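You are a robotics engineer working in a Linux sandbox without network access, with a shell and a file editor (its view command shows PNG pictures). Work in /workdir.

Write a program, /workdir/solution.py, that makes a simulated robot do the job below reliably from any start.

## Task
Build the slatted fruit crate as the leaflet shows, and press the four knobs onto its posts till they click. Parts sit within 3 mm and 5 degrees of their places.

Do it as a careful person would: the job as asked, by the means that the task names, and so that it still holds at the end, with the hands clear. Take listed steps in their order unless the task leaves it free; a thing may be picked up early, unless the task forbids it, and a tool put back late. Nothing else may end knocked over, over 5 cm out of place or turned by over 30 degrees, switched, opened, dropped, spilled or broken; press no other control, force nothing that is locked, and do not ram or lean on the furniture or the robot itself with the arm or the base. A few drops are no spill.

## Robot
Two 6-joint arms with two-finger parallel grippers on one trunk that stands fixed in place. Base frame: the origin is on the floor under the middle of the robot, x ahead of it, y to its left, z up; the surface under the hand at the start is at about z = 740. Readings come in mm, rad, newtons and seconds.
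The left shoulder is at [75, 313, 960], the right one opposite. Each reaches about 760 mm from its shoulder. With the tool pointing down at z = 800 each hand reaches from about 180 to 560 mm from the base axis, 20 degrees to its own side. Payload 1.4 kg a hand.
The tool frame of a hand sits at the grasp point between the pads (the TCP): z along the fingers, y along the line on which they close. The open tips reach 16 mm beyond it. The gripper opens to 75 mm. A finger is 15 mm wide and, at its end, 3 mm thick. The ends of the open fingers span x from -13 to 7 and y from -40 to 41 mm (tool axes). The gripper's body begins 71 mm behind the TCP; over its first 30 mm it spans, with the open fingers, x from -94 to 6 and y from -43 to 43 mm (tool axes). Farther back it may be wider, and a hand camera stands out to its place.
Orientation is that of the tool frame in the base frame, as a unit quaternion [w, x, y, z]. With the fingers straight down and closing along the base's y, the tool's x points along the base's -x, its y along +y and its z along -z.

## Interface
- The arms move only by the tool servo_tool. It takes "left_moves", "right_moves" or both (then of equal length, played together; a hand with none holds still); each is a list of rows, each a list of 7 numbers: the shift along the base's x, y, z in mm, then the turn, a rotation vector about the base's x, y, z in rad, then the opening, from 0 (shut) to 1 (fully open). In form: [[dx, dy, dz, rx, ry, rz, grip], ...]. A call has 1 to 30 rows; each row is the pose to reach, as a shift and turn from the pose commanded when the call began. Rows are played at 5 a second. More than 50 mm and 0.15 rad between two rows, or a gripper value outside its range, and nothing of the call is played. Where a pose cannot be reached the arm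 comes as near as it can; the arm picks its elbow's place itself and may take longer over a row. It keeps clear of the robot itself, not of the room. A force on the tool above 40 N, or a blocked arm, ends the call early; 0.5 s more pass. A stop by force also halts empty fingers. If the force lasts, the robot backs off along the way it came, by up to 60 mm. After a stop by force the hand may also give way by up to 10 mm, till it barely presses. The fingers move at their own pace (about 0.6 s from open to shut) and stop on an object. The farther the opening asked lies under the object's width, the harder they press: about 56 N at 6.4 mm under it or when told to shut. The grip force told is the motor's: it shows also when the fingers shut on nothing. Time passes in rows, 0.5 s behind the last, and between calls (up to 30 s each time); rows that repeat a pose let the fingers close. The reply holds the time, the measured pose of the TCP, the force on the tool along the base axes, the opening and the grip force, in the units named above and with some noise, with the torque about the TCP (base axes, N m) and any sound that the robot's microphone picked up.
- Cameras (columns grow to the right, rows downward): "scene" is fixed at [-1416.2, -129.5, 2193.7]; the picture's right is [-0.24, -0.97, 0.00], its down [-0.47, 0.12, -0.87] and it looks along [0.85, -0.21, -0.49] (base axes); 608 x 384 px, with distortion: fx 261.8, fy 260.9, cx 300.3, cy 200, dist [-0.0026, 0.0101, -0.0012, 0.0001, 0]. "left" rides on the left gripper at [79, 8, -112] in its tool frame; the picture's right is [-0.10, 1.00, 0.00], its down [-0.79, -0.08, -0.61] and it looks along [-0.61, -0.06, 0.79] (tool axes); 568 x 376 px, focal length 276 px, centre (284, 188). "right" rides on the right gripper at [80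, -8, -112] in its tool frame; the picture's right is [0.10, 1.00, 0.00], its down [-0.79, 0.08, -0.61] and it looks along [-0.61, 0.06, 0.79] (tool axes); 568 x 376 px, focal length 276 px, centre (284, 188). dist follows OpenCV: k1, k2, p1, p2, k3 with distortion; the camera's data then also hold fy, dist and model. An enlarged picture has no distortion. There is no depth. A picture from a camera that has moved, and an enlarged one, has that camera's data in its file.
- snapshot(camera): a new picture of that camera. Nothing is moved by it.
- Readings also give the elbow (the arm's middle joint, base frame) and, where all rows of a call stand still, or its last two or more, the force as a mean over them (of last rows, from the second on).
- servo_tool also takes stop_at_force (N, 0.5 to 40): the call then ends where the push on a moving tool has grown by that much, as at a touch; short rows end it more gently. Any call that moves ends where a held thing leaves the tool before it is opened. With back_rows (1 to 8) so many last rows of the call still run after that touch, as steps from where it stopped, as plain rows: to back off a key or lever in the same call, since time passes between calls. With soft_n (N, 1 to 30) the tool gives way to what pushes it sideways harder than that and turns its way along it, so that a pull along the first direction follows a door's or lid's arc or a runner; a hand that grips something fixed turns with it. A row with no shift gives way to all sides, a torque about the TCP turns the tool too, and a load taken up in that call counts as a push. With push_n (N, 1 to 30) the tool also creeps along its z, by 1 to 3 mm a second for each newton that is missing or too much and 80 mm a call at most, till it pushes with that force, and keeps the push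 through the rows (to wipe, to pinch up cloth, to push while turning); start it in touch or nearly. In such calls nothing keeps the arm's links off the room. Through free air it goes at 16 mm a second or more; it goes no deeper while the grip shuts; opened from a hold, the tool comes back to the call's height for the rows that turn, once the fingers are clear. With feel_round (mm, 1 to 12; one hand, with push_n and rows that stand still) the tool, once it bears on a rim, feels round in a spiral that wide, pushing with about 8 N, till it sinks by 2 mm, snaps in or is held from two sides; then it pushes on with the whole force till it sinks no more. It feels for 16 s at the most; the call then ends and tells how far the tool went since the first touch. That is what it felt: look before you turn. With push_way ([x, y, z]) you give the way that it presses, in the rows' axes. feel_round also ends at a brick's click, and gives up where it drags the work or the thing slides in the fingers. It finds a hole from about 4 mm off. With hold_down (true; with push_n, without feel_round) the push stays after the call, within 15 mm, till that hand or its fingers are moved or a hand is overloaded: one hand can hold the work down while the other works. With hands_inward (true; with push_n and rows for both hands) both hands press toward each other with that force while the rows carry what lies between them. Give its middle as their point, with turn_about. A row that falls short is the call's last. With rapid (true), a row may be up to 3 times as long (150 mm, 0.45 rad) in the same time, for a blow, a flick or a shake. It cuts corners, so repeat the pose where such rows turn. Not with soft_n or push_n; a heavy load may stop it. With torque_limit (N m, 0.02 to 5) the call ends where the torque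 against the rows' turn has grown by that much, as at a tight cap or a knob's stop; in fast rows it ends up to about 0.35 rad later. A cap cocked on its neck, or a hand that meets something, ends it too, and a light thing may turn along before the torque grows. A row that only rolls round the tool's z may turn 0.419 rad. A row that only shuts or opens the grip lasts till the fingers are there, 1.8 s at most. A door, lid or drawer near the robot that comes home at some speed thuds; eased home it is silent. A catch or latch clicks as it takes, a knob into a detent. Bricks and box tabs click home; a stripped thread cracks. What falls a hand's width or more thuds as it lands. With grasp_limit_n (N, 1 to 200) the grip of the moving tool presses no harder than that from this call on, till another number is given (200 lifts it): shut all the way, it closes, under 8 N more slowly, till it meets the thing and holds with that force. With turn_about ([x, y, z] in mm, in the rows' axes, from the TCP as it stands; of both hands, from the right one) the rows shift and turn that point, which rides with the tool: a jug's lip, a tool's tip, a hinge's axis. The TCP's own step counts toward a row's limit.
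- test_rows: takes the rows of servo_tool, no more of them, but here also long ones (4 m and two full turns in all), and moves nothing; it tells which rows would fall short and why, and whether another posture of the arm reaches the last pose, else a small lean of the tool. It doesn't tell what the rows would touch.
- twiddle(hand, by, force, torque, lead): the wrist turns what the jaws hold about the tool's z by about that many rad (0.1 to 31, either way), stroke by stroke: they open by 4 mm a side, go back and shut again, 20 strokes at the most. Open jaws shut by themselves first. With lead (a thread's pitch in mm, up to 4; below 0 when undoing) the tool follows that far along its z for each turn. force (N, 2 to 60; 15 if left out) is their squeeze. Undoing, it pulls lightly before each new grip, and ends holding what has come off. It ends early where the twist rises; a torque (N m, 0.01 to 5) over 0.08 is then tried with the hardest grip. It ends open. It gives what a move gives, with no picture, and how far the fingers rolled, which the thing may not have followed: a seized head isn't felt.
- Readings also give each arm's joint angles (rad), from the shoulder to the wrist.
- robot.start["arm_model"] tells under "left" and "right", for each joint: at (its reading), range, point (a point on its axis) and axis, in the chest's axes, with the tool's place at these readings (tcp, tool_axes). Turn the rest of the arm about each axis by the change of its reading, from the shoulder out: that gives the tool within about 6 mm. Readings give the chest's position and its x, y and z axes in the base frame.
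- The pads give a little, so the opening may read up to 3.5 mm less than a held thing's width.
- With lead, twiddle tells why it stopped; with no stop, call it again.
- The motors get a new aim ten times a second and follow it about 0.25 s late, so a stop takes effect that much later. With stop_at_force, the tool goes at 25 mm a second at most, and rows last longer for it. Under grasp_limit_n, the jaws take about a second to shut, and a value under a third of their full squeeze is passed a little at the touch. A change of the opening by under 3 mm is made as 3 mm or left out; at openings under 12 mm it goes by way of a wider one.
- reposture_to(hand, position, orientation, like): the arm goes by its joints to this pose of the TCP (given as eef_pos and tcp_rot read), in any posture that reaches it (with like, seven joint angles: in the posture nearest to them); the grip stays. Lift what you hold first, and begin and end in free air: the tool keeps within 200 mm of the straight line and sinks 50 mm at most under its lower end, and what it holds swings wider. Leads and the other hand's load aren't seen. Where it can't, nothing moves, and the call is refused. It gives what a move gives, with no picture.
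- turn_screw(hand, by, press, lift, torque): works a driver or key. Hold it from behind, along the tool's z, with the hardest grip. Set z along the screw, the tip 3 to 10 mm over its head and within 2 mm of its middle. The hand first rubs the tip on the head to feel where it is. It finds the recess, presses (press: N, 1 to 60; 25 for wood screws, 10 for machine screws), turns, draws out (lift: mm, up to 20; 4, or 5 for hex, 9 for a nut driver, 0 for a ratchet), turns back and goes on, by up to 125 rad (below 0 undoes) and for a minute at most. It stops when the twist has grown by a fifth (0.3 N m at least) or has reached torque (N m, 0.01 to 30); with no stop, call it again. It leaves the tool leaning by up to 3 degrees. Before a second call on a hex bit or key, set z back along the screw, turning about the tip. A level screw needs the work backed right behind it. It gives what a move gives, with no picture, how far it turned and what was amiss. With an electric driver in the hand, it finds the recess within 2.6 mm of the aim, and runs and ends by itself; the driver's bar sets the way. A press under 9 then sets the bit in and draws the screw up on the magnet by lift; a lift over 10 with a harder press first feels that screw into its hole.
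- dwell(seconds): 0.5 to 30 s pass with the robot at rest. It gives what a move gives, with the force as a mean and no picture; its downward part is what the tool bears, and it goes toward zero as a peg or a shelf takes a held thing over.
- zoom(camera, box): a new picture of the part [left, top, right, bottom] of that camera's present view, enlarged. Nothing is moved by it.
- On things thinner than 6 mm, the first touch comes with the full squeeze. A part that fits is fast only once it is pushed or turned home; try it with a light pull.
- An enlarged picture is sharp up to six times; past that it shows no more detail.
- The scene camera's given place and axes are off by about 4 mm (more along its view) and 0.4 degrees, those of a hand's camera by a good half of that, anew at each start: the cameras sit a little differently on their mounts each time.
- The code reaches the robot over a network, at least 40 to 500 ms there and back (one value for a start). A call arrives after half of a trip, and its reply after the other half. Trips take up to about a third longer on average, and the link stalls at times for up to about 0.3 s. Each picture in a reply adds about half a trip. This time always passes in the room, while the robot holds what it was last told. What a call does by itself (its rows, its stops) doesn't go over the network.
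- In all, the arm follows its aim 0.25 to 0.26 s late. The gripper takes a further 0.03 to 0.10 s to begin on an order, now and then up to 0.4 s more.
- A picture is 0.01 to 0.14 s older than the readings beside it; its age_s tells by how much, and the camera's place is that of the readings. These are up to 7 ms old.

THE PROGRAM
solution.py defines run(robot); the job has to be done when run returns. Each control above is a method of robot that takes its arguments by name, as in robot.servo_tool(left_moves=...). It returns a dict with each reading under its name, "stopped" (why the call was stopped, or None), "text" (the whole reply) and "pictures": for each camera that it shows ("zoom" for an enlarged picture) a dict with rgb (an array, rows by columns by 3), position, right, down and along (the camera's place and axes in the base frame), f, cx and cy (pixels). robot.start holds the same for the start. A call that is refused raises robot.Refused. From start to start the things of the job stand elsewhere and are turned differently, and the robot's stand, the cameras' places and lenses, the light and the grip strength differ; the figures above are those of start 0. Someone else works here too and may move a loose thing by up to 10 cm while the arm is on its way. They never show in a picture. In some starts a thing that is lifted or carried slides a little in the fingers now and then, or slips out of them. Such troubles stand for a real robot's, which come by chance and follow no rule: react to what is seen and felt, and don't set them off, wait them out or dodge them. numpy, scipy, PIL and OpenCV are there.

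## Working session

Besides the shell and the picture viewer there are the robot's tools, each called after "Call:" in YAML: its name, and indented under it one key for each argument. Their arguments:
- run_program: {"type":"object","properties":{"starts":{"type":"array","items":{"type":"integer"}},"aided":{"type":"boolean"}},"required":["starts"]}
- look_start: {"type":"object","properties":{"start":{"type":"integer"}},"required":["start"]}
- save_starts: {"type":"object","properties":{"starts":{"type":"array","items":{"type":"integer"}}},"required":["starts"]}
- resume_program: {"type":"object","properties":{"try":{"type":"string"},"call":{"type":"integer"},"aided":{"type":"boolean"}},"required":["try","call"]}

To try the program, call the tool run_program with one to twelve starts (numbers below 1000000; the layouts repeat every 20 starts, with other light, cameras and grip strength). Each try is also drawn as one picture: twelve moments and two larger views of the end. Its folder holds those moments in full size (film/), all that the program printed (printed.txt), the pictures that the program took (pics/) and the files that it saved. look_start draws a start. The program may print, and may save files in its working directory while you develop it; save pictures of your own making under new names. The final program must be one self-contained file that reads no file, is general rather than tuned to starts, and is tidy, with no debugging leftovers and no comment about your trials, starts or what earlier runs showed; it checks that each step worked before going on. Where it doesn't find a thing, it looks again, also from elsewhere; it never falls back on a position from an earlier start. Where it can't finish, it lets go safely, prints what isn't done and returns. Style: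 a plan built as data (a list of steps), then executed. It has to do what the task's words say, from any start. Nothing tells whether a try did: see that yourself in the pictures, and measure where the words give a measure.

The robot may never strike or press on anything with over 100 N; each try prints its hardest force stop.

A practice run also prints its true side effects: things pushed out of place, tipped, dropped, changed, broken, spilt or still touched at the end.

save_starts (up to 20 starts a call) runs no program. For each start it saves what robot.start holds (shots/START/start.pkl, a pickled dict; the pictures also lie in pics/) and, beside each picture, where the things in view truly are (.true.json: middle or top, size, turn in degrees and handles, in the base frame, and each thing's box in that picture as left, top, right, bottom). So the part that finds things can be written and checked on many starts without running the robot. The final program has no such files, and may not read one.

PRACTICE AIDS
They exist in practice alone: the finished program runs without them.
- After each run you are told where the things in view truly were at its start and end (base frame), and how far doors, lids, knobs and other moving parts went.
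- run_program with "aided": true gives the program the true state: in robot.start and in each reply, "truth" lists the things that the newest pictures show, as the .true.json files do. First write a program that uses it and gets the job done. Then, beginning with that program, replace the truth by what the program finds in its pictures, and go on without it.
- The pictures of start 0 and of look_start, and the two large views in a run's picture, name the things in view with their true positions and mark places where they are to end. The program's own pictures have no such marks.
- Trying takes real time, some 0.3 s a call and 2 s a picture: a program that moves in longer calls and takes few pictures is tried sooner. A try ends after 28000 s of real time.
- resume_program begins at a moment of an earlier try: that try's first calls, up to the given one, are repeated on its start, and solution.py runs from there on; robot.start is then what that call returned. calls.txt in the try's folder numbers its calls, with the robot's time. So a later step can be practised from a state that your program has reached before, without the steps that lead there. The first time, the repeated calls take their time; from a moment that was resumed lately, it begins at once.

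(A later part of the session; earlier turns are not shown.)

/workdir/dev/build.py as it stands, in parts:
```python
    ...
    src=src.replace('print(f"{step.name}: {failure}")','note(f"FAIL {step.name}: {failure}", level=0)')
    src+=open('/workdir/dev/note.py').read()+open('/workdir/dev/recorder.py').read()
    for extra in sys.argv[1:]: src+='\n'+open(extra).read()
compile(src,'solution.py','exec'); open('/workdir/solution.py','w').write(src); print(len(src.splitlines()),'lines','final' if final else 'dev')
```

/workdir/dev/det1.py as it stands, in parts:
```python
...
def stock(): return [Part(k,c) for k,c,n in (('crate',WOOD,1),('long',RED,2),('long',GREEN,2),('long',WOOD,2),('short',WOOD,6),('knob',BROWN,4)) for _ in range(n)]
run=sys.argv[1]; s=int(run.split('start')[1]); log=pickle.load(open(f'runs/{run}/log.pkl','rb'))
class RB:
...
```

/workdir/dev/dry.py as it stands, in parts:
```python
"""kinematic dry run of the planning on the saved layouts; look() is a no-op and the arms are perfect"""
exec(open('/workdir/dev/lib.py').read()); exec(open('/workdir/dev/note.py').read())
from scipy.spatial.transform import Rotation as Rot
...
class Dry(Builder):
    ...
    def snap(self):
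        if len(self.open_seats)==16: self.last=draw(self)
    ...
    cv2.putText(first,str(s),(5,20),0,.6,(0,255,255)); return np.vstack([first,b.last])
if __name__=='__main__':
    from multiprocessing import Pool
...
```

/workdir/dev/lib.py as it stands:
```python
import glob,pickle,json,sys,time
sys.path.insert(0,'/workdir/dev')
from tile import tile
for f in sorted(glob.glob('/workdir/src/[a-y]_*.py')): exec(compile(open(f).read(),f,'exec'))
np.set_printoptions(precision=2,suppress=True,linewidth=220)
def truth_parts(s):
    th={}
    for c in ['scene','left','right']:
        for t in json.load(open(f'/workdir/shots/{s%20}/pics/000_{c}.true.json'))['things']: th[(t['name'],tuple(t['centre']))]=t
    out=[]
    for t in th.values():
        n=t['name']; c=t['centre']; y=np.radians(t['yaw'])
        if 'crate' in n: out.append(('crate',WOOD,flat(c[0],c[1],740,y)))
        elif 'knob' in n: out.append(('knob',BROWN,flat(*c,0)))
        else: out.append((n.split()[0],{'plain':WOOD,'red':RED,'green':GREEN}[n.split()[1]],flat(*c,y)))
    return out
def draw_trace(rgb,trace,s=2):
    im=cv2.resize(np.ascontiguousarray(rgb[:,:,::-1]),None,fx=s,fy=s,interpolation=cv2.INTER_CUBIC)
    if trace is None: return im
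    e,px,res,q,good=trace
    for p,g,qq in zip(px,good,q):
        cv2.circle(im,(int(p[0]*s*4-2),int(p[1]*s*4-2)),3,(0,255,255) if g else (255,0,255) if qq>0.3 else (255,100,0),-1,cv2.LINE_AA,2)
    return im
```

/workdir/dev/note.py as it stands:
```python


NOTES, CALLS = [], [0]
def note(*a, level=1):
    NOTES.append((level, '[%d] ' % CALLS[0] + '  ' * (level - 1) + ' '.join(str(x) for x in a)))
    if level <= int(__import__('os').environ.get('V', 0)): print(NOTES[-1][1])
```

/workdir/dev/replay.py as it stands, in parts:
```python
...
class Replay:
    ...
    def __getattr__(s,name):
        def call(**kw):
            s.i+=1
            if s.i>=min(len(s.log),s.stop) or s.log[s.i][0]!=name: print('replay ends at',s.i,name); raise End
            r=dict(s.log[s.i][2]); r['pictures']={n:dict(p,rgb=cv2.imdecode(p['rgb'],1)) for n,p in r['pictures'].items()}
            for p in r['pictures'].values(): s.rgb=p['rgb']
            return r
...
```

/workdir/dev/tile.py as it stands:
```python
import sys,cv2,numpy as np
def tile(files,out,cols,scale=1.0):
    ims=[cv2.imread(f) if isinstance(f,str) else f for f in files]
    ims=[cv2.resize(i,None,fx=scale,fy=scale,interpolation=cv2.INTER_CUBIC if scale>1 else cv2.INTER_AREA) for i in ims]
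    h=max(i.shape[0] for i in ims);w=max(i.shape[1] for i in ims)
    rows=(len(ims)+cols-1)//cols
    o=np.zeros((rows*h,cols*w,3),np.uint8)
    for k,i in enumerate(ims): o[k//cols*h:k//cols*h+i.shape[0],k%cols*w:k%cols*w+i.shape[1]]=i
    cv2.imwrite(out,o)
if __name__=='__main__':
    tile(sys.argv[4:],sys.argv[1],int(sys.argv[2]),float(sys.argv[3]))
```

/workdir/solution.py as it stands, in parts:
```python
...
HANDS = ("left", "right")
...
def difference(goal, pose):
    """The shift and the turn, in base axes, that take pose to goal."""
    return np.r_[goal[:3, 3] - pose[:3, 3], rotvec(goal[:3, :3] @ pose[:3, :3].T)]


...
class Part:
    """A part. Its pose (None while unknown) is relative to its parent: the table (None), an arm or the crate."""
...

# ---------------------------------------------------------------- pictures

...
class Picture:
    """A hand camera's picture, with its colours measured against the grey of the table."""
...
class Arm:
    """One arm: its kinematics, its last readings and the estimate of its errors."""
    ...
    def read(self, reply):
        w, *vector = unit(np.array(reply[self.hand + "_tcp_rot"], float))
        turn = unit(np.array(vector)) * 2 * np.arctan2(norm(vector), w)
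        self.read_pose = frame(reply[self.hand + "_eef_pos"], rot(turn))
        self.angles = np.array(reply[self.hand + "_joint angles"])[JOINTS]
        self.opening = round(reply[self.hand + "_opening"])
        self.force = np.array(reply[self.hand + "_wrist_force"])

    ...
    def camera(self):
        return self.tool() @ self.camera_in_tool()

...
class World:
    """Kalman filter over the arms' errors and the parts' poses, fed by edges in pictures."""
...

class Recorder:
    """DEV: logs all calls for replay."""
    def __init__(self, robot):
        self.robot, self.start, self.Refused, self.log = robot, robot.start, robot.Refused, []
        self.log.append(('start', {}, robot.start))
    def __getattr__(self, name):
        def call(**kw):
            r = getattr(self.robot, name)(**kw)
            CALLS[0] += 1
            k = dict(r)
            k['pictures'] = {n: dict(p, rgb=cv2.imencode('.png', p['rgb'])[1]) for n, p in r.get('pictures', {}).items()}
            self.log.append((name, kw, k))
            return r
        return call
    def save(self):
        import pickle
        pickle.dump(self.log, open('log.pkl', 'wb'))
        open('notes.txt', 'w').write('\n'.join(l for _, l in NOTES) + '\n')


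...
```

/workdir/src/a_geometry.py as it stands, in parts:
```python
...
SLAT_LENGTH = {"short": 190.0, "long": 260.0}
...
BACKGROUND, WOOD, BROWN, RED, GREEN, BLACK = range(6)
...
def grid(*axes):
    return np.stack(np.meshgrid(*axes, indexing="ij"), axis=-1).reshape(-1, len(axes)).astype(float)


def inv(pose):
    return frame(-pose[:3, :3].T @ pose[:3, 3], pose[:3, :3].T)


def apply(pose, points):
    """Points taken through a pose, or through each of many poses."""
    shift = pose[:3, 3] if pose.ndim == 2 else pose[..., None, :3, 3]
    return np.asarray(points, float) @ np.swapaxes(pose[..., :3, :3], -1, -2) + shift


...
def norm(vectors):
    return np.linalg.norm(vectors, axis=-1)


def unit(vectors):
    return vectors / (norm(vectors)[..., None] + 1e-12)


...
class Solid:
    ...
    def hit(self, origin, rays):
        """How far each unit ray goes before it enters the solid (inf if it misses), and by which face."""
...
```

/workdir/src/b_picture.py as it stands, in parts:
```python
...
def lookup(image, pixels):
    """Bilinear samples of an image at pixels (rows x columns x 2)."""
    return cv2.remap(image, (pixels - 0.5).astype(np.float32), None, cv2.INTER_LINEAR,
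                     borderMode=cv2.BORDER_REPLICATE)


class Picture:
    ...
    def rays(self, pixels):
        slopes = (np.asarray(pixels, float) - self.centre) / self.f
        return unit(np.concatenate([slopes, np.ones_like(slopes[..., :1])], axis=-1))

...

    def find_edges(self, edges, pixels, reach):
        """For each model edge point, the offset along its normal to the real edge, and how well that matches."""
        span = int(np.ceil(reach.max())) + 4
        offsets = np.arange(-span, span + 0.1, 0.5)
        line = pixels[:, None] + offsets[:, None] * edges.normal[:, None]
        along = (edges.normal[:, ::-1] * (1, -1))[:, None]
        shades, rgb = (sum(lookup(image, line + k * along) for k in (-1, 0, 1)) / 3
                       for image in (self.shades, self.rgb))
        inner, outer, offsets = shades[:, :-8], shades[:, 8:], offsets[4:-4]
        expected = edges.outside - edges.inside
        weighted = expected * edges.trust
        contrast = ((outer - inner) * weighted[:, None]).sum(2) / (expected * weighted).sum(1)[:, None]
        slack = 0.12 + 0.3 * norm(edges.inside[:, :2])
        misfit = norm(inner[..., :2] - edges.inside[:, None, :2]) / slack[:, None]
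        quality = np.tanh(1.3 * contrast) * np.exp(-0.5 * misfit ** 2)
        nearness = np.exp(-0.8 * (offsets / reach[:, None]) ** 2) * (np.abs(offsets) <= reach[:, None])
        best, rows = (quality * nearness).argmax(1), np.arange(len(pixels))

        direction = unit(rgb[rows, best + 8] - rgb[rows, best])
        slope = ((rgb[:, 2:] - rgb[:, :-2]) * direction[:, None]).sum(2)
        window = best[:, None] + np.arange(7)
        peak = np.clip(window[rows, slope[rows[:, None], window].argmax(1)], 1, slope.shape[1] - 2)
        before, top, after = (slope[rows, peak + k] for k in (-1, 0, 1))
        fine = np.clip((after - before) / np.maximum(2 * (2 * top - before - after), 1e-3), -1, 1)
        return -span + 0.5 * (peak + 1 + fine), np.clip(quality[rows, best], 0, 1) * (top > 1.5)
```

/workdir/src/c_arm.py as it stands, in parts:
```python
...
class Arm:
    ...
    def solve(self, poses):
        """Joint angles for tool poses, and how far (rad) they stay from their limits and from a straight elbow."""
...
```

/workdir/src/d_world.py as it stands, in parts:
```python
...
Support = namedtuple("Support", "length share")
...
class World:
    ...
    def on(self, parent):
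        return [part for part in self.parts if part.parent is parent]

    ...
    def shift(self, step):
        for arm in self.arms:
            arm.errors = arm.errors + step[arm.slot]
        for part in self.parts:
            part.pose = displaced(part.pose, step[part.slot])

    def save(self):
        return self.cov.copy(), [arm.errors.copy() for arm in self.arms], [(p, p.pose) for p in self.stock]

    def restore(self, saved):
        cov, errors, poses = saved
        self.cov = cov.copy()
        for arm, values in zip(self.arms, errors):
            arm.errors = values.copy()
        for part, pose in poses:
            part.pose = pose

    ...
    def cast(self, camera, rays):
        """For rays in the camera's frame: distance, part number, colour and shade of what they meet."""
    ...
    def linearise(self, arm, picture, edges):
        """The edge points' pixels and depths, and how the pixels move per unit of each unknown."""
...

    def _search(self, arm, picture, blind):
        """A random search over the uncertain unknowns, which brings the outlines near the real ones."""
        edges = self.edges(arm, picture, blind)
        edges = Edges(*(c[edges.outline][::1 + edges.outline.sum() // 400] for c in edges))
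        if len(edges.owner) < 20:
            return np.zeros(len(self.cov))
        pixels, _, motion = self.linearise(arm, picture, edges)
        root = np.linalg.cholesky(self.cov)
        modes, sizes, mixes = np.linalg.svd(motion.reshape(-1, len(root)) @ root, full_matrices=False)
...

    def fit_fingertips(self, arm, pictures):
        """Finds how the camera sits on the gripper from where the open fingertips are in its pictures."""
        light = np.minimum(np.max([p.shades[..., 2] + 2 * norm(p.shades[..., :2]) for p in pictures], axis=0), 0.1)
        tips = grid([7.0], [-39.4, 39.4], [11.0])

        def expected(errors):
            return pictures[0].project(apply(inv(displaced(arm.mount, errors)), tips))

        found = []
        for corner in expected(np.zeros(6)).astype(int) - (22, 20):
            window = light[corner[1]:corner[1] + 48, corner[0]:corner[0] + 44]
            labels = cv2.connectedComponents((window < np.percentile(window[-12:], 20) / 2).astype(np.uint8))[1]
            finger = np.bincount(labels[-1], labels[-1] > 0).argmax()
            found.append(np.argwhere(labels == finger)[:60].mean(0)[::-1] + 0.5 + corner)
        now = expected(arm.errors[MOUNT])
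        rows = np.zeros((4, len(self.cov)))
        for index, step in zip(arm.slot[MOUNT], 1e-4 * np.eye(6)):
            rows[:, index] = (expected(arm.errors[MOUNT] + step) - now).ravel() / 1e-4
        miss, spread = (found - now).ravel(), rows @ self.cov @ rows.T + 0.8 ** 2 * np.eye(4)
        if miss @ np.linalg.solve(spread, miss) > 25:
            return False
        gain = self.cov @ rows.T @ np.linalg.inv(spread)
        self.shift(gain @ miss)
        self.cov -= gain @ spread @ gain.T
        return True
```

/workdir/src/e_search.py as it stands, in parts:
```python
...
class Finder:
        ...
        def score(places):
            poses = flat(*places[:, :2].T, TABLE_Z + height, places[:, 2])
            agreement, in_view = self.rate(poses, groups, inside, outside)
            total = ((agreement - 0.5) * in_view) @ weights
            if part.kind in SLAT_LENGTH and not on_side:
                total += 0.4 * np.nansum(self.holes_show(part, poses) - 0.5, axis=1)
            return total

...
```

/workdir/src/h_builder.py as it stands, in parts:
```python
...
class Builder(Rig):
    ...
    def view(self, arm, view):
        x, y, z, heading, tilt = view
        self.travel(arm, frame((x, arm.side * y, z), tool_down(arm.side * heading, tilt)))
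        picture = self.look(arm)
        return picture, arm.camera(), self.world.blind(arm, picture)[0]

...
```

View /workdir/dev/t.png

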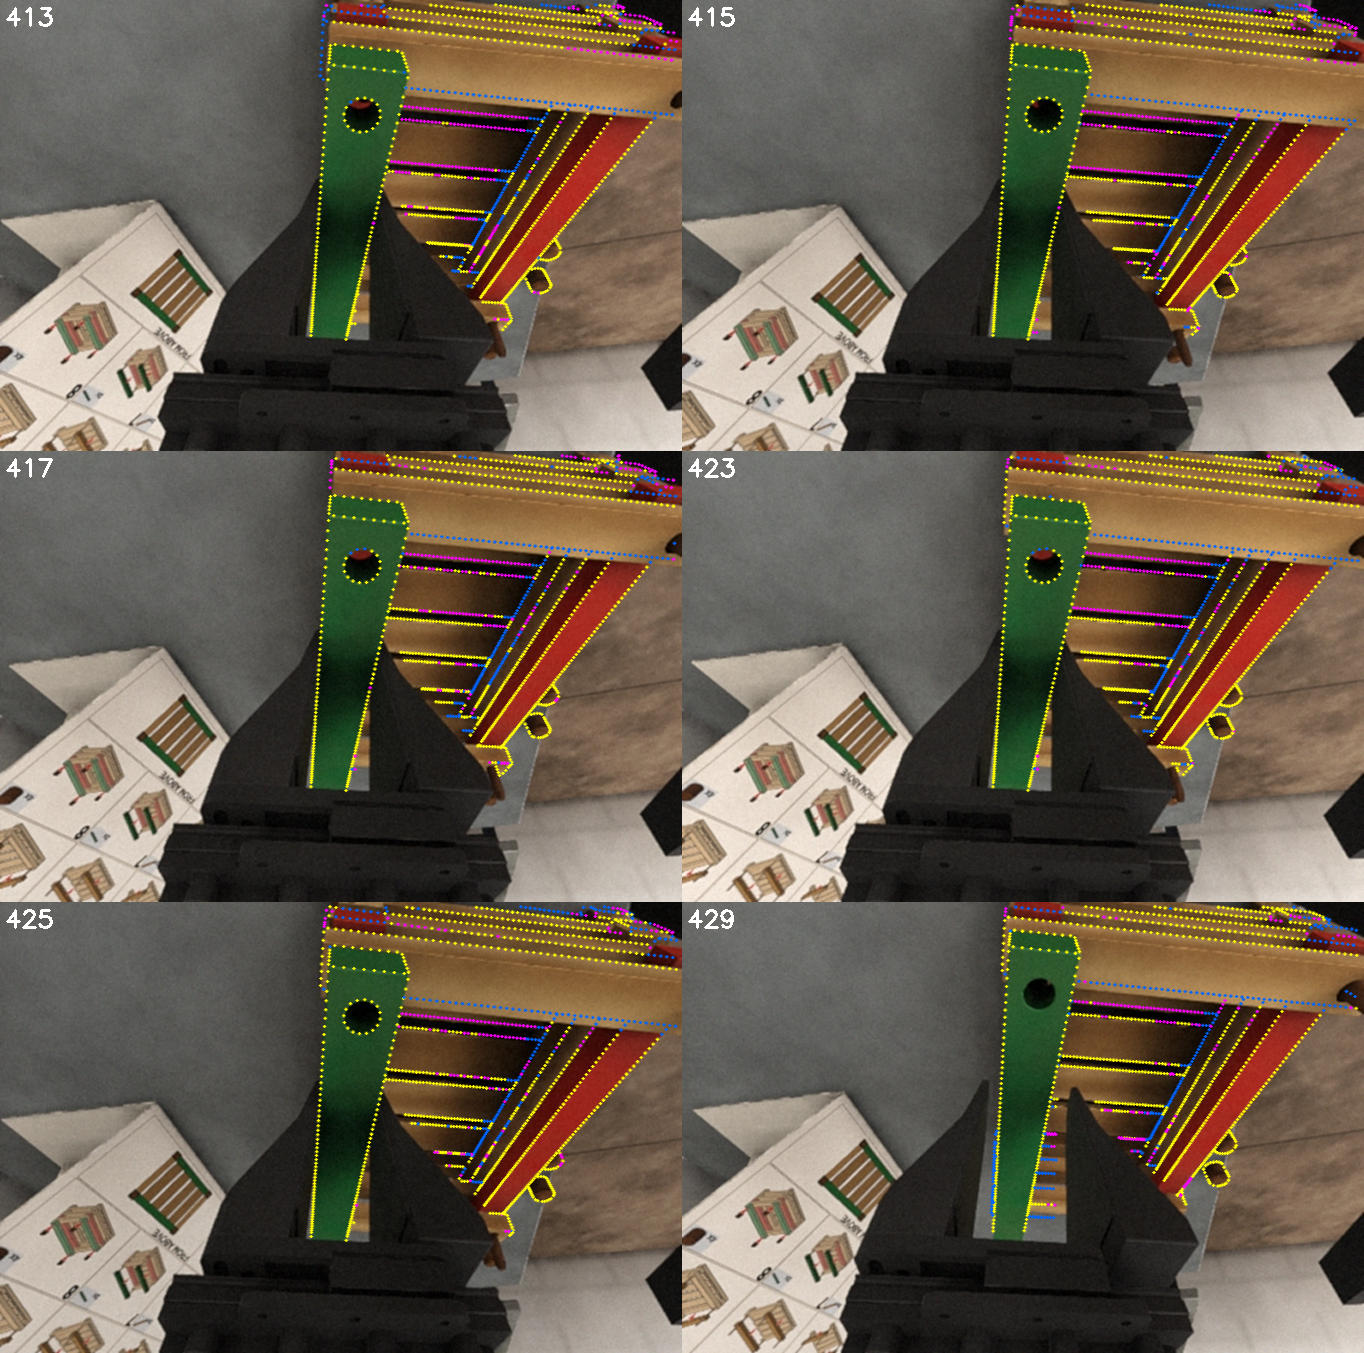

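```bash
cd /workdir && export OMP_NUM_THREADS=1 OPENBLAS_NUM_THREADS=1 && cat > dev/snap.py <<'EOF'
"""usage: snap.py rundir ; replays a run through its own solution.py and stores the world's state before each first fit of a picture"""
import sys,pickle,cv2,numpy as np,os,io,contextlib
d=sys.argv[1]
ns={'__name__':'sol'}; exec(compile(open(d+'/solution.py').read(),'solution.py','exec'),ns)
class End(BaseException): pass
class Replay:
    Refused=RuntimeError
    def __init__(s,log): s.log=log; s.start=log[0][2]; s.i=0
    def __getattr__(s,name):
        def call(**kw):
            s.i+=1
            if s.i>=len(s.log) or s.log[s.i][0]!=name: print('replay ends at',s.i,name); raise End
            r=dict(s.log[s.i][2]); r['pictures']={n:dict(p,rgb=cv2.imdecode(p['rgb'],1)) for n,p in r['pictures'].items()}
            return r
        return call
rb=Replay(pickle.load(open(d+'/log.pkl','rb'))); out={}
fit=ns['World'].fit
def ref(W,t): return None if t is None else ('arm',W.arms.index(t)) if t in W.arms else ('part',W.stock.index(t))
def spy(W,arm,picture,*a,**k):
    if rb.i not in out:
        out[rb.i]=dict(arm=W.arms.index(arm),cov=W.cov.astype(np.float64).copy(),
          arms=[dict(errors=x.errors.copy(),angles=x.angles,read_pose=x.read_pose,opening=x.opening,load=ref(W,x.load)) for x in W.arms],
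          parts=[dict(kind=p.kind,colour=p.colour,pose=p.pose,last_pose=p.last_pose,parent=ref(W,p.parent)) for p in W.stock])
    return fit(W,arm,picture,*a,**k)
ns['World'].fit=spy; ns['Recorder'].save=lambda s:None
try: ns['run'](rb)
except (End,Exception) as e: print(repr(e))
pickle.dump(out,open(d+'/states.pkl','wb'))
EOF
cat >> dev/lib.py <<'EOF'
_runs={}
def run_data(d):
    if d not in _runs:
        p=glob.glob(f'/workdir/runs/{d}*')[0]; _runs[d]=pickle.load(open(p+'/log.pkl','rb')),pickle.load(open(p+'/states.pkl','rb'))
    return _runs[d]
def state(d,i):
    """world, arm, picture, rgb before the fit of call i of run d"""
    log,states=run_data(d); s=states[i]; arms=[Arm(h,log[0][2]) for h in HANDS]; stock=[Part(p['kind'],p['colour']) for p in s['parts']]
    W=World(arms,stock); W.cov=s['cov'].copy(); de=lambda r: r and (arms if r[0]=='arm' else stock)[r[1]]
    for a,v in zip(arms,s['arms']): a.__dict__.update(v); a.load=de(v['load'])
    for p,v in zip(stock,s['parts']): p.pose,p.last_pose,p.parent=v['pose'],v['last_pose'],de(v['parent'])
    arm=arms[s['arm']]; p=log[i][2]['pictures'][arm.hand]; p=dict(p,rgb=cv2.imdecode(p['rgb'],1))
    return W,arm,Picture(p),p['rgb']
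def fmt(sup): return " ".join("%s%.0f" % (p.kind[0], 100 * s.share) for p, s in sup.items() if s.length > 60)
EOF
cat > dev/show.py <<'EOF'
"""usage: show.py run call... ; refits these pictures with the present src and draws them"""
exec(open('/workdir/dev/lib.py').read()); exec(open('/workdir/dev/note.py').read()); import os
ims=[]
for i in map(int,sys.argv[2:]):
    W,arm,pic,rgb=state(sys.argv[1],i); c=arm.camera(); W.trace=None; t=time.time(); sup=W.fit(arm,pic)
    print(i,difference(arm.camera(),c)[:3],fmt(sup),'%.2fs'%(time.time()-t))
    im=draw_trace(rgb,W.trace,float(os.environ.get('S',1.2))); cv2.putText(im,str(i),(5,25),0,0.8,(255,255,255),2); ims.append(im)
tile(ims,'/workdir/dev/t.png',2 if len(ims)<7 else 3)
EOF
python3 dev/snap.py runs/010_start1 && python3 dev/show.py 010 409 411 464 468
python3 - <<'EOF'
import pickle
l=pickle.load(open('/workdir/runs/009_start7/log.pkl','rb'))
r=[x for x in l if x[0]=='snapshot'][8][2]; print(str(r['truth'])[:700]); print(r.keys())
l=pickle.load(open('/workdir/runs/010_start1/log.pkl','rb')); print(l[426][2]['text'])
EOF
```

```text
[468] FAIL four knobs: the crate is no longer where it was
calls 470 cpu 58 sim 0
TypeError("'NoneType' object is not subscriptable")
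409 [-0.72  2.64  0.31] c86 l97 l96 l34 s93 s24 s55 k97 0.24s
411 [-1.29  5.8  -2.51] c46 l96 l93 l42 s72 s94 s13 k92 0.23s
464 [-0.59  0.96 -0.74] c85 l97 l98 l55 s99 s100 k100 k100 0.19s
468 [-0.77  0.92  2.43] l0 l94 l30 0.15s
[{'name': 'crate floor', 'centre': [477.0, -198.0, 809.0], 'size': [260.0, 184.0, 139.0], 'yaw': 176.0, 'tilt': 0, 'foot_top_z': [740.0, 879.0]}, {'name': 'short plain slat', 'centre': [526.0, -6.0, 749.0], 'size': [190.0, 24.0, 18.0], 'yaw': 174.0, 'tilt': 0, 'foot_top_z': [740.0, 758.0]}, {'name': 'short plain slat', 'centre': [544.0, 67.0, 749.0], 'size': [190.0, 24.0, 18.0], 'yaw': -8.0, 'tilt': 0, 'foot_top_z': [740.0, 758.0]}, {'name': 'long plain slat', 'centre': [483.0, -496.0, 749.0], 'size': [260.0, 24.0, 18.0], 'yaw': -3.0, 'tilt': 0, 'foot_top_z': [740.0, 758.0]}, {'name': 'long plain slat', 'centre': [447.0, -336.0, 749.0], 'size': [260.0, 24.0, 18.0], 'yaw': -2.0, 'tilt': 0, 'f
dict_keys(['stopped', 'text', 'taken', 'truth', 'pictures'])
time_s: 611.3
left_eef_pos: [228.5, 395.5, 979.6]
left_tcp_rot: [0.04, -0.323, 0.945, 0.023]
left_wrist_force: [1.8, 0.5, 0.4]
left_moment: [0.02, -0.02, 0.03]
left_opening: 36.2
left_gripper_force: 0.1
left_joint angles: [-0.522, -0.215, 0.0, 2.005, 1.262, 1.6, 0.136]
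left_elbow: [29.0, 282.0, 1218.0]
right_eef_pos: [494.2, -131.3, 885.4]
right_tcp_rot: [0.058, -0.571, 0.818, 0.034]
right_wrist_force: [-4.2, 0.3, 27.9]
right_moment: [-0.03, -0.06, 0.13]
right_opening: 23.2
right_gripper_force: 57.0
right_joint angles: [0.407, 0.855, 0.0, 0.97, 1.216, 1.48, -0.808]
right_elbow: [261.1, -213.0, 1133.2]
right joints allow a turn about the tool's z of: [2.967, -1.222]
chest position: [-0.7, 0.0, 960.0]
chest axes: [[1.0, 0.0, 0.0005], [0.0, 1.0, -0.0002], [-0.0005, 0.0002, 1.0]]
head pan, tilt: [0.042, 1.026]
```

View /workdir/dev/t.png

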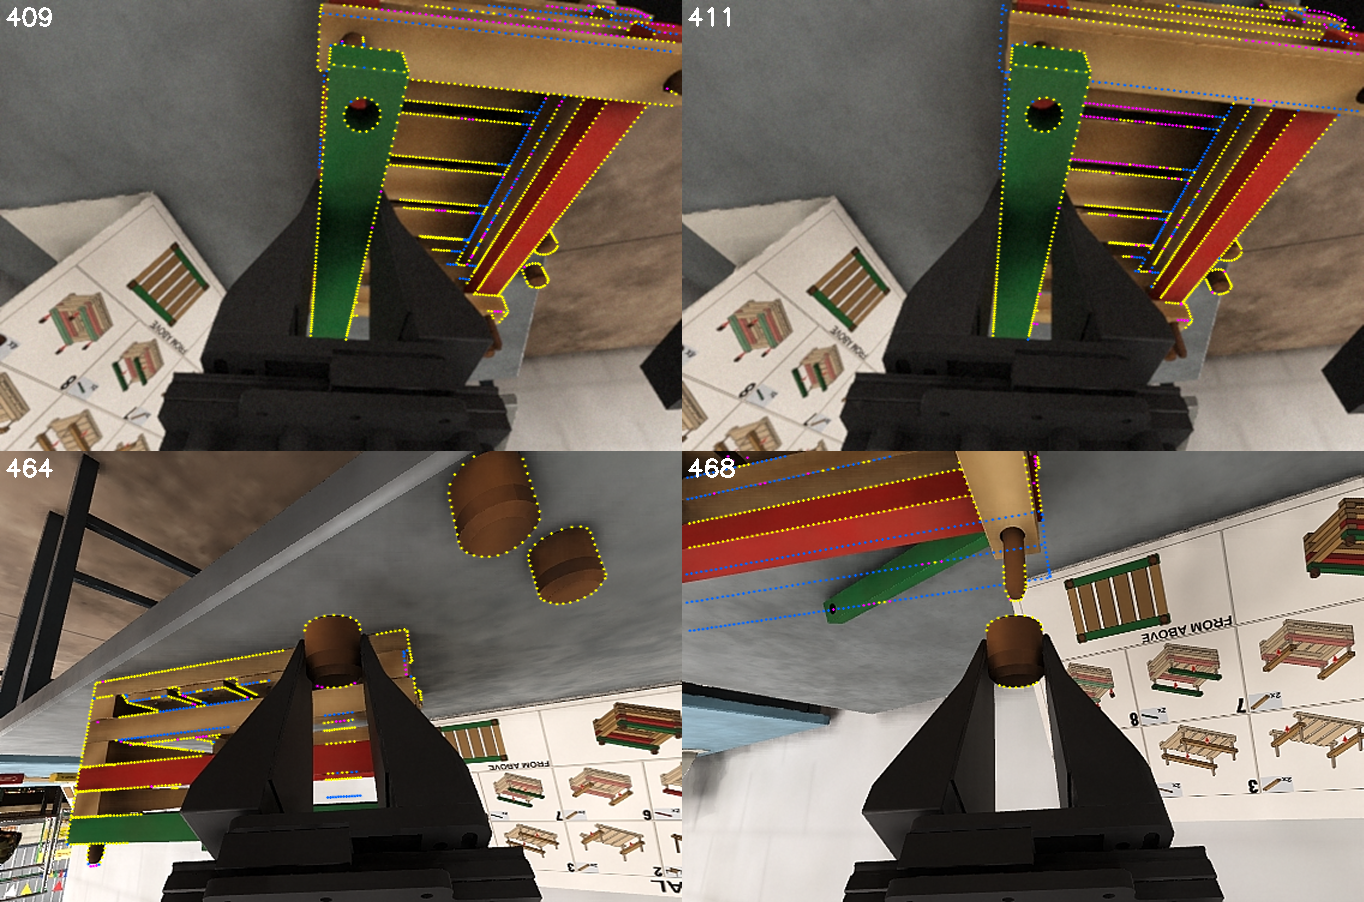

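```bash
cd /workdir && python3 - <<'EOF'
import re
p='src/b_picture.py'; s=open(p).read()
a=s.index('    def find_edges(')
s=s[:a]+'''    def profiles(self, edges, pixels, span):
        """Along each model edge point's normal, in half pixels: the colours, and how like that edge the picture is."""
        line = pixels[:, None] + np.arange(-span - 2, span + 2.1, 0.5)[:, None] * edges.normal[:, None]
        along = (edges.normal[:, ::-1] * (1, -1))[:, None]
        shades, rgb = (sum(lookup(image, line + k * along) for k in (-1, 0, 1)) / 3
                       for image in (self.shades, self.rgb))
        inner, outer = shades[:, :-8], shades[:, 8:]
        expected = edges.outside - edges.inside
        weighted = expected * edges.trust
        contrast = ((outer - inner) * weighted[:, None]).sum(2) / (expected * weighted).sum(1)[:, None]
        slack = 0.12 + 0.3 * norm(edges.inside[:, :2])
        misfit = norm(inner[..., :2] - edges.inside[:, None, :2]) / slack[:, None]
        return rgb, np.tanh(1.3 * contrast) * np.exp(-0.5 * misfit ** 2)

    def find_edges(self, edges, pixels, reach):
        """For each model edge point, the offset along its normal to the real edge, and how well that matches."""
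        span = int(np.ceil(reach.max())) + 2
        rgb, quality = self.profiles(edges, pixels, span)
        offsets = np.arange(-span, span + 0.1, 0.5)
        nearness = np.exp(-0.8 * (offsets / reach[:, None]) ** 2) * (np.abs(offsets) <= reach[:, None])
        best, rows = (quality * nearness).argmax(1), np.arange(len(pixels))

        direction = unit(rgb[rows, best + 8] - rgb[rows, best])
        slope = ((rgb[:, 2:] - rgb[:, :-2]) * direction[:, None]).sum(2)
        window = best[:, None] + np.arange(7)
        peak = np.clip(window[rows, slope[rows[:, None], window].argmax(1)], 1, slope.shape[1] - 2)
        before, top, after = (slope[rows, peak + k] for k in (-1, 0, 1))
        fine = np.clip((after - before) / np.maximum(2 * (2 * top - before - after), 1e-3), -1, 1)
        return -span - 2 + 0.5 * (peak + 1 + fine), np.clip(quality[rows, best], 0, 1) * (top > 1.5)
'''
open(p,'w').write(s)

p='src/d_world.py'; s=open(p).read()
a=s.index('    def _search('); b=s.index('    def fit_fingertips(')
s=s[:a]+'''    def _search(self, motion, score):
        """A random search, from coarse to fine, for the change of the unknowns whose pixel shifts score best."""
        root = np.linalg.cholesky(self.cov)
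        modes, sizes, mixes = np.linalg.svd(motion @ root, full_matrices=False)
        spreads = sizes / np.sqrt(len(motion))
        count = np.clip((spreads > 0.7).sum(), 1, 8)
        modes, random = (modes[:, :count] * sizes[:count]).T, np.random.default_rng(0)
        trials = np.vstack([np.zeros(count), 1.3 * random.normal(size=(3000, count))])
        for blur in (4.0, 4.0, 2.5, 2.5, 1.5):
            elite = trials[np.argsort((trials ** 2).sum(1) - score(trials @ modes, blur))[:30]]
            steps = np.minimum(0.6, 0.45 * blur / spreads[:count]) * random.normal(size=(1000, count))
            trials = np.vstack([elite, elite[random.integers(30, size=1000)] + steps])
        return root @ mixes[:count].T @ elite[0]

    def _guesses(self, arm, picture, blind):
        """Starting points for a fit: no change, the best match of all edges, and that of the coloured areas."""
        edges = self.edges(arm, picture, blind)
        guesses = [np.zeros(len(self.cov))]
        if len(edges.owner) < 20:
            return guesses
        pixels, _, motion = self.linearise(arm, picture, edges)
        across = (motion * edges.normal[:, :, None]).sum(1)
        span, seen = 24, (~blind[0]).astype(np.float32)
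        likeness = np.maximum(picture.profiles(edges, pixels, span)[1], 0) ** 2 * edges.weight[:, None]
        some = np.arange(len(pixels))[::1 + len(pixels) // 700]
        outline = np.flatnonzero(edges.outline)[::1 + edges.outline.sum() // 400]

        def edge_score(shifts, blur):
            smooth = cv2.GaussianBlur(likeness[some], (31, 1), 2 * blur - 2)
            return smooth[np.arange(len(some)), np.clip(2 * (shifts + span) + 0.5, 0, 4 * span).astype(int)].sum(1)

        def area_score(shifts, blur):
            maps = np.stack([cv2.GaussianBlur(m * seen, (0, 0), blur) for m in picture.maps])
            maps /= cv2.GaussianBlur(seen, (0, 0), blur) + 0.02
            moved, step = pixels[outline] + shifts.reshape(len(shifts), -1, 2), blur * edges.normal[outline]
            inner, outer = (np.clip(moved + sign * step, 0, picture.size - 1).astype(int).T for sign in (-1, 1))
            colour = edges.colour[outline, None]
            return (maps[colour, inner[1], inner[0]] - maps[colour, outer[1], outer[0]]).sum(0)

        found = [self._search(across[some], edge_score)]
        if len(outline) >= 20:
            found.append(self._search(motion[outline].reshape(-1, len(self.cov)), area_score))
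        for guess in found:
            if all(np.percentile(np.abs(across @ (guess - other)), 90) > 1.5 for other in guesses):
                guesses.append(guess)
        return guesses

    def _refine(self, arm, picture, blind, moved):
        """Fits the model's edges to the real ones from a guess. Gives a score and each part's support."""
        prior = np.linalg.inv(self.cov)
        self.shift(moved)
        for limit in (5.0, 4.0, 3.0, 2.0):
            edges = self.edges(arm, picture, blind)
            if len(edges.owner) < 10:
                self.shift(-moved)
                return -np.inf, {}
            pixels, depth, motion = self.linearise(arm, picture, edges)
            rows = (motion * edges.normal[:, :, None]).sum(1)
            reach = np.clip(1.5 + 2.5 * np.sqrt((rows @ self.cov * rows).sum(1)), 2.0, limit)
            offset, quality = picture.find_edges(edges, pixels, reach)
            noise = np.hypot(0.35, 0.15 * picture.f / depth)
            step = np.zeros(len(prior))
            for width in (1.0, 0.6, 0.4, 0.3):
                inlier = 1 / (1 + ((offset - rows @ step) / np.maximum(1.6 * noise, width * reach)) ** 2) ** 2
                weight = edges.weight * inlier * np.clip(2.5 * quality - 0.5, 0, 1) / noise ** 2
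                information = prior + rows.T * weight @ rows
                step = np.linalg.solve(information, rows.T @ (weight * offset) - prior @ moved)
            self.shift(step)
            moved = moved + step
        cov = np.linalg.inv(information)
        self.cov = (cov + cov.T) / 2
        good = (quality > 0.3) & (np.abs(offset - rows @ step) < 2.5 * noise + 0.3)
        length = edges.weight * 10 * depth / picture.f * np.where(edges.outline, 1.0, 0.4)
        self.traces.append((edges, pixels + (rows @ step)[:, None] * edges.normal, offset - rows @ step, quality, good))  # DEV
        support = {}
        for number in np.unique(edges.owner):
            part, own = self.parts[number], edges.owner == number
            ends = own & (np.abs(edges.point[:, 0]) > part.size[0] / 2 - 28)
            zones = [own, ends] if part.kind in SLAT_LENGTH and length[ends].sum() > 60 else [own]
            support[part] = Support(length[own].sum(), min(np.average(good[z], weights=length[z]) for z in zones))
        return edges.weight @ (good * quality - 0.3) - 0.15 * moved @ prior @ moved, support

    def fit(self, arm, picture):
        """Fits the model to a picture. Gives each part's visible edge length and the share of it that was found."""
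        if not self.parts:
            return {}
        self.traces = []  # DEV
        blind, before, results = self.blind(arm, picture), self.save(), []
        for guess in self._guesses(arm, picture, blind):
            self.restore(before)
            results.append((*self._refine(arm, picture, blind, guess), self.save()))
        _, support, after = max(results, key=lambda result: result[0])
        self.scores = np.array([r[0] for r in results]); self.trace = self.traces[min(self.scores.argmax(), len(self.traces) - 1)] if self.traces else None  # DEV
        self.restore(after)
        return support

'''+s[b:]
open(p,'w').write(s)
EOF
cat > dev/refit.py <<'EOF'
"""usage: refit.py run ; refits every picture from its stored prior and lists those with several hypotheses"""
exec(open('/workdir/dev/lib.py').read()); exec(open('/workdir/dev/note.py').read())
d=sys.argv[1]; T=[]
for i in sorted(run_data(d)[1]):
    if len(sys.argv)>2 and not int(sys.argv[2])<=i<=int(sys.argv[3]): continue
    W,arm,pic,rgb=state(d,i); c=arm.camera(); t=time.time(); W.scores=np.zeros(1); sup=W.fit(arm,pic); T.append(time.time()-t)
    if np.ptp(W.scores)>6 or len(sys.argv)>2: print(i,W.scores.round(0),difference(arm.camera(),c)[:3].round(1),fmt(sup))
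print(np.mean(T),len(T))
EOF
export OMP_NUM_THREADS=1 OPENBLAS_NUM_THREADS=1; python3 dev/refit.py 010
```

```text
409 [48. 62.] [-0.7  2.7  0.3] c86 l97 l96 l34 s93 s21 s55 k97
425 [83. 84. 62.] [-2.8  0.1 -0.3] c56 l99 l88 l38 s47 s94 s48 k100
444 [11. 28.] [-7.9 -0.3  2.3] c83 l0 l97 l98 l81 l24 s76 s89 s45
0.3582351663139429 178
```

```bash
cd /workdir && export OMP_NUM_THREADS=1 OPENBLAS_NUM_THREADS=1; python3 dev/refit.py 010 409 429; awk -F'[][]' '$2<=57' runs/010_start1/notes.txt | cut -c1-130 | awk 'NR>=1' | grep -v gone | tail -52
```

```text
409 [48. 62.] [-0.7  2.7  0.3] c86 l97 l96 l34 s93 s21 s55 k97
411 [61.] [-0.2  0.6 -0.2] c80 l98 l97 l35 s94 s15 s56 k100
413 [65. 66. 66.] [-0.4  2.6 -0.6] c32 l98 l92 l41 s91 s95 s10 k92
415 [65. 67. 66.] [-2.4  0.5 -0.1] c39 l99 l87 l36 s50 s72 s96 s42 k97
417 [77. 77. 77.] [-1.4  0.1 -1.3] c49 l98 l89 l36 s82 s93 s15 k100
419 [72. 72. 71.] [-1.3 -0.4 -1.4] c36 l99 l89 l37 s54 s81 s94 s35 k97
421 [78. 78. 78.] [-1.2 -0.3 -0.6] c45 l98 l89 l34 s87 s93 s40 k96
423 [78. 78.] [-0.4 -0.3  0.1] c40 l95 l90 l47 s83 s97 s39 k96
425 [83. 84. 62.] [-2.8  0.1 -0.3] c56 l99 l88 l38 s47 s94 s48 k100
429 [71. 71. 73.] [-4.4  0.  -3. ] c62 l99 l85 l49 s24 s97 s38 k100
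0.58813955783844 10
[3]   look r [1.9 1.5 2.3] k100 k100 k100
[5]   found crate [ 519. -304.  740.] 97.0 
[5]   found long green slat [ 530. -327.  749.] -180.0 
[5]   found long red slat [ 547. -278.  749.] 3.0 
[5]   found knob [633. 146. 752.] -99.0 
[5]   look r [ 1.5  1.9 -2.8] k100 l97 l98
[7]   found long green slat [ 545. -551.  749.] 154.0 
[7]   found long plain slat [ 542. -216.  749.] 7.0 
[7]   look r [-2.4  0.7  0.6] l100 l99 l90 l98
[9]   found long red slat [ 527. -449.  749.] -1.0 
[9]   found knob [586. 427. 752.] -141.0 
[9]   look r [2.5 0.8 1. ] l93 l81 l95 l99
[11]   found knob [ 641. -140.  752.] -176.0 
[11]   look r [-1.5  2.5 -0.7] l74 l95 l100 l64 l100
[13]   found knob [ 640. -138.  752.] -92.0 
[13]   look r [ 1.7  3.5 -0.3] l100 l99 l76 l98 l100
[13] mount [ 1.48 -2.   -0.53] [ 0.16 -0.12 -0.27 -1.36 -0.64  0.97]
[16]   found crate [565. -23. 740.] 89.0 
[16]   found short plain slat [538. 303. 749.] 3.0 
[16]   found short plain slat [566. 248. 749.] 174.0 
[16]   found knob [431. 172. 752.] -161.0 
[16]   look l [ 5.   4.3 -8.5] l77 l86 k100 k100 k100 c90 s97 s94
[18]   found knob [372. 471. 752.] 164.0 
[18]   look l [ 4.5  3.1 -1.9] c98 l85 l86 s73 s72 k100 k100 k100
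[20]   found short plain slat [458. 479. 749.] 5.0 
[20]   found knob [391. 407. 752.] 165.0 
[20]   look l [ 1.3  0.1 -0.3] s98 s92 k100 s100 k100
[22]   look l [ 0.1  1.4 -1.8] c89 l77 l100 l92 s98 k100 k100 k100
[24]   found short plain slat [560. 132. 749.] 180.0 
[24]   found short plain slat [520. 171. 749.] -179.0 
[24]   look l [-1.1 -1.5  1.1] c95 s94 s94 s95 k100 s66 s85
[26]   found short plain slat [641. 415. 749.] 171.0 
[26]   look l [ 1.4 -1.5 -1.1] c82 s99 s88 s99 s100 s100 k100 s100
[26] mount [0.17 2.95 4.89] [-0.48  0.32 -0.03 -1.26 -1.55 -3.12]
[28]   look l [ 0.1 -1.9 -2.3] c93 l79 s100 k100 k100
[30]   look l [ 0.4  0.5 -0.3] c93 l72 l47 l96 l83 l94 s97 s99 s100 s81 s100
[32]   look l [ 0.3  0.5 -0. ] s99 s95 s84 s94 k100
[34]   look l [-0.1  1.1  2. ] s99 s98
[36]   look l [ 0.2 -0.4  1.3] c96 s90 s67 s96 s93 s99 s91
[38]   look l [-0.9 -1.6  0.8] c91 l93 l86 l90 s100 s96 s93 k100
[40]   look l [-1.3 -0.8  0.4] c91 s99 s84 s100 s100 s92 s100 k100
[42]   look l [0.1 3.2 0.3] c95 s97 s95 s96 s68 s90 s95 k100
[44]   look l [ 0.2 -0.3 -2.2] c86 l75 l100 l93 s98 s96 s71 s100 k100 k100 k100
[46]   look l [ 0.3  0.6 -0.8] s97 s95 s100 s72 s83 k100 k100
[48]   look l [ 0.2 -0.1 -1. ] c98 l91 s72 s72 s99 s89 s64 k100 k100 k100 k100
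[50]   look l [ 0.2 -0.3 -0.3] c91 l73 l75 l88 s95 s93 s83 s100 s100 k100 k100
[53]   look r [-1.2  0.7 -1.5] c91 s92 k100 k100
[55]   look r [ 0.4 -1.  -0.8] c95 l54 l88 l90 s94 s98 s88 s78 s83 s82 k100 k100
[57]   found long plain slat [ 613. -389.  749.] 3.0 
[57]   look r [-0.   0.1  0.2] l96 l100 l61 l59 l97 l68
[57] crate place [448.   -20.     1.21] cost 1.91 [short plain slat, knob, knob]
[57] take left short plain slat [560. 131. 749.] hold [-35.   0.  12.] 0.2
```

```bash
cd /workdir && export OMP_NUM_THREADS=1 OPENBLAS_NUM_THREADS=1; cat > dev/render.py <<'EOF'
"""usage: render.py run call... ; picture beside the model's predicted shades"""
exec(open('/workdir/dev/lib.py').read()); exec(open('/workdir/dev/note.py').read()); import os
ims=[]
for i in map(int,sys.argv[2:]):
    W,arm,pic,rgb=state(sys.argv[1],i); W.fit(arm,pic)
    px=grid(np.arange(376)+.5,np.arange(568)+.5)[:,::-1]; sh=W.cast(arm.camera(),pic.rays(px))[3].reshape(376,568,3)+pic.grey
    g=sh[...,2]-(sh[...,0]+sh[...,1])/3; im=np.clip(np.exp(np.dstack([g+sh[...,1],g,g+sh[...,0]]))-8,0,255).astype(np.uint8)
    x0,y0,x1,y1=eval(os.environ.get('B','(0,0,568,376)')); s=float(os.environ.get('S',1.2))
    ims+=[cv2.resize(np.ascontiguousarray(a[y0:y1,x0:x1]),None,fx=s,fy=s,interpolation=cv2.INTER_CUBIC) for a in (rgb[...,::-1],im)]
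tile(ims,'/workdir/dev/t.png',2)
EOF
B="(240,0,568,280)" S=2 python3 dev/render.py 010 409 446
```

```text
(no output)
```

View /workdir/dev/t.png

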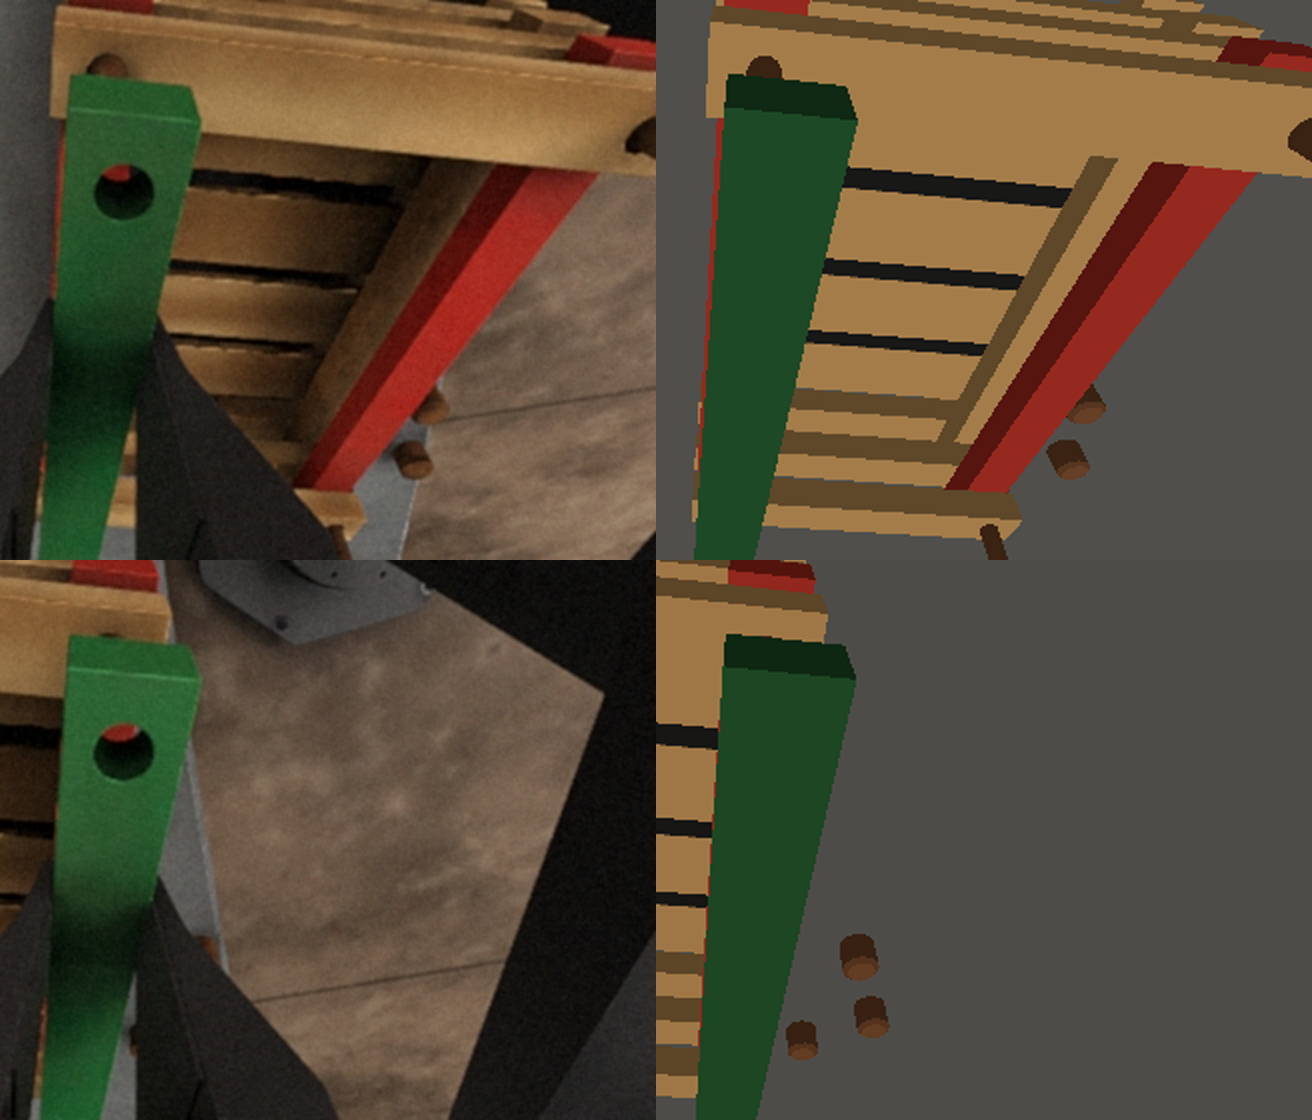

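```bash
cd /workdir && export OMP_NUM_THREADS=1 OPENBLAS_NUM_THREADS=1; cat > dev/classes.py <<'EOF'
exec(open('/workdir/dev/lib.py').read()); exec(open('/workdir/dev/note.py').read())
from collections import defaultdict
R=defaultdict(list)
for d in sys.argv[1:]:
  for i in sorted(run_data(d)[1])[20::2]:
    if d=='010' and i>409: continue
    W,arm,pic,rgb=state(d,i); W.fit(arm,pic); cam=arm.camera(); blind=W.blind(arm,pic)[0]
    px=grid(np.arange(0,376)+.5,np.arange(0,568,6)+.5)[:,::-1]; rays=pic.rays(px)
    dist=np.full(len(rays),np.inf); nz=np.zeros(len(rays)); col=np.zeros(len(rays),int); sid=np.zeros(len(rays),int); k=0
    for part in W.parts:
        pose=W.pose(part); view=inv(pose)@cam
        for s in part.solids:
            k+=1; r,f=s.hit(view[:3,3],rays@view[:3,:3].T); m=r<dist; dist[m]=r[m]; nz[m]=s.normals[f[m]]@pose[2,:3]; col[m]=s.colour; sid[m]=k
    pts=apply(cam,rays*np.minimum(dist,1e4)[:,None]); cov=np.zeros(len(rays),bool)
    for part in W.on(W.stock[0]):
        l=apply(inv(W.pose(part)),pts); cov|=(np.abs(l[:,:2])<part.size[:2]/2+3).all(1)&(l[:,2]<-part.size[2]/2-2)&(nz>.5)
    cls=np.where(cov,2,np.where(nz>.5,0,1)); sh=(376,-1); cls,dist,col,sid=(a.reshape(sh) for a in (cls,dist,col,sid)); L=pic.shades[:,::6,2]; B=blind[:,::6]
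    ch=(cls[1:]!=cls[:-1])|(sid[1:]!=sid[:-1])
    for y,x in np.argwhere(ch[4:-4])+(4,0):
        a,b=y-1,y+2
        if col[a,x]!=col[b,x] or col[a,x] not in (WOOD,RED,GREEN) or B[y,x] or ch[y-2:y+3,x].sum()>1: continue
        if dist[y,x]>dist[y+1,x]: a,b=b,a
        jump=abs(dist[y,x]-dist[y+1,x])>6
        if not jump and cls[a,x]>cls[b,x]: a,b=b,a
        R[('top','side','cov')[cls[a,x]],('top','side','cov')[cls[b,x]],'jump' if jump else 'crease' if sid[a,x]==sid[b,x] else 'touch'].append(L[b,x]-L[a,x])
for k in sorted(R): print(k,len(R[k]),np.percentile(R[k],[10,25,50,75,90]))
EOF
python3 dev/classes.py 010
```

```text
('cov', 'cov', 'jump') 5 [-1.62 -1.48 -1.03 -0.49 -0.36]
('cov', 'side', 'jump') 3 [-0.05 -0.03 -0.    0.05  0.08]
('side', 'cov', 'crease') 529 [-0.4  -0.29 -0.15  0.04  0.31]
('side', 'cov', 'jump') 586 [-0.94 -0.79 -0.58 -0.33 -0.11]
('side', 'cov', 'touch') 92 [-0.35 -0.12  0.16  0.39  0.54]
('side', 'side', 'jump') 81 [-1.66 -1.14 -0.8  -0.53 -0.35]
('side', 'side', 'touch') 160 [-0.49 -0.14  0.03  0.15  0.23]
('side', 'top', 'jump') 27 [-0.52 -0.11 -0.01  0.03  0.1 ]
('top', 'cov', 'crease') 341 [-0.15 -0.13 -0.1  -0.06 -0.01]
('top', 'cov', 'jump') 32 [-1.49 -1.33 -0.86 -0.47 -0.08]
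('top', 'side', 'crease') 4845 [-1.33 -1.08 -0.54 -0.29 -0.16]
('top', 'side', 'jump') 103 [-1.78 -1.34 -0.72 -0.52 -0.41]
('top', 'side', 'touch') 119 [-0.41 -0.18  0.03  0.27  0.41]
('top', 'top', 'jump') 400 [-1.08 -0.86 -0.61 -0.27 -0.12]
```

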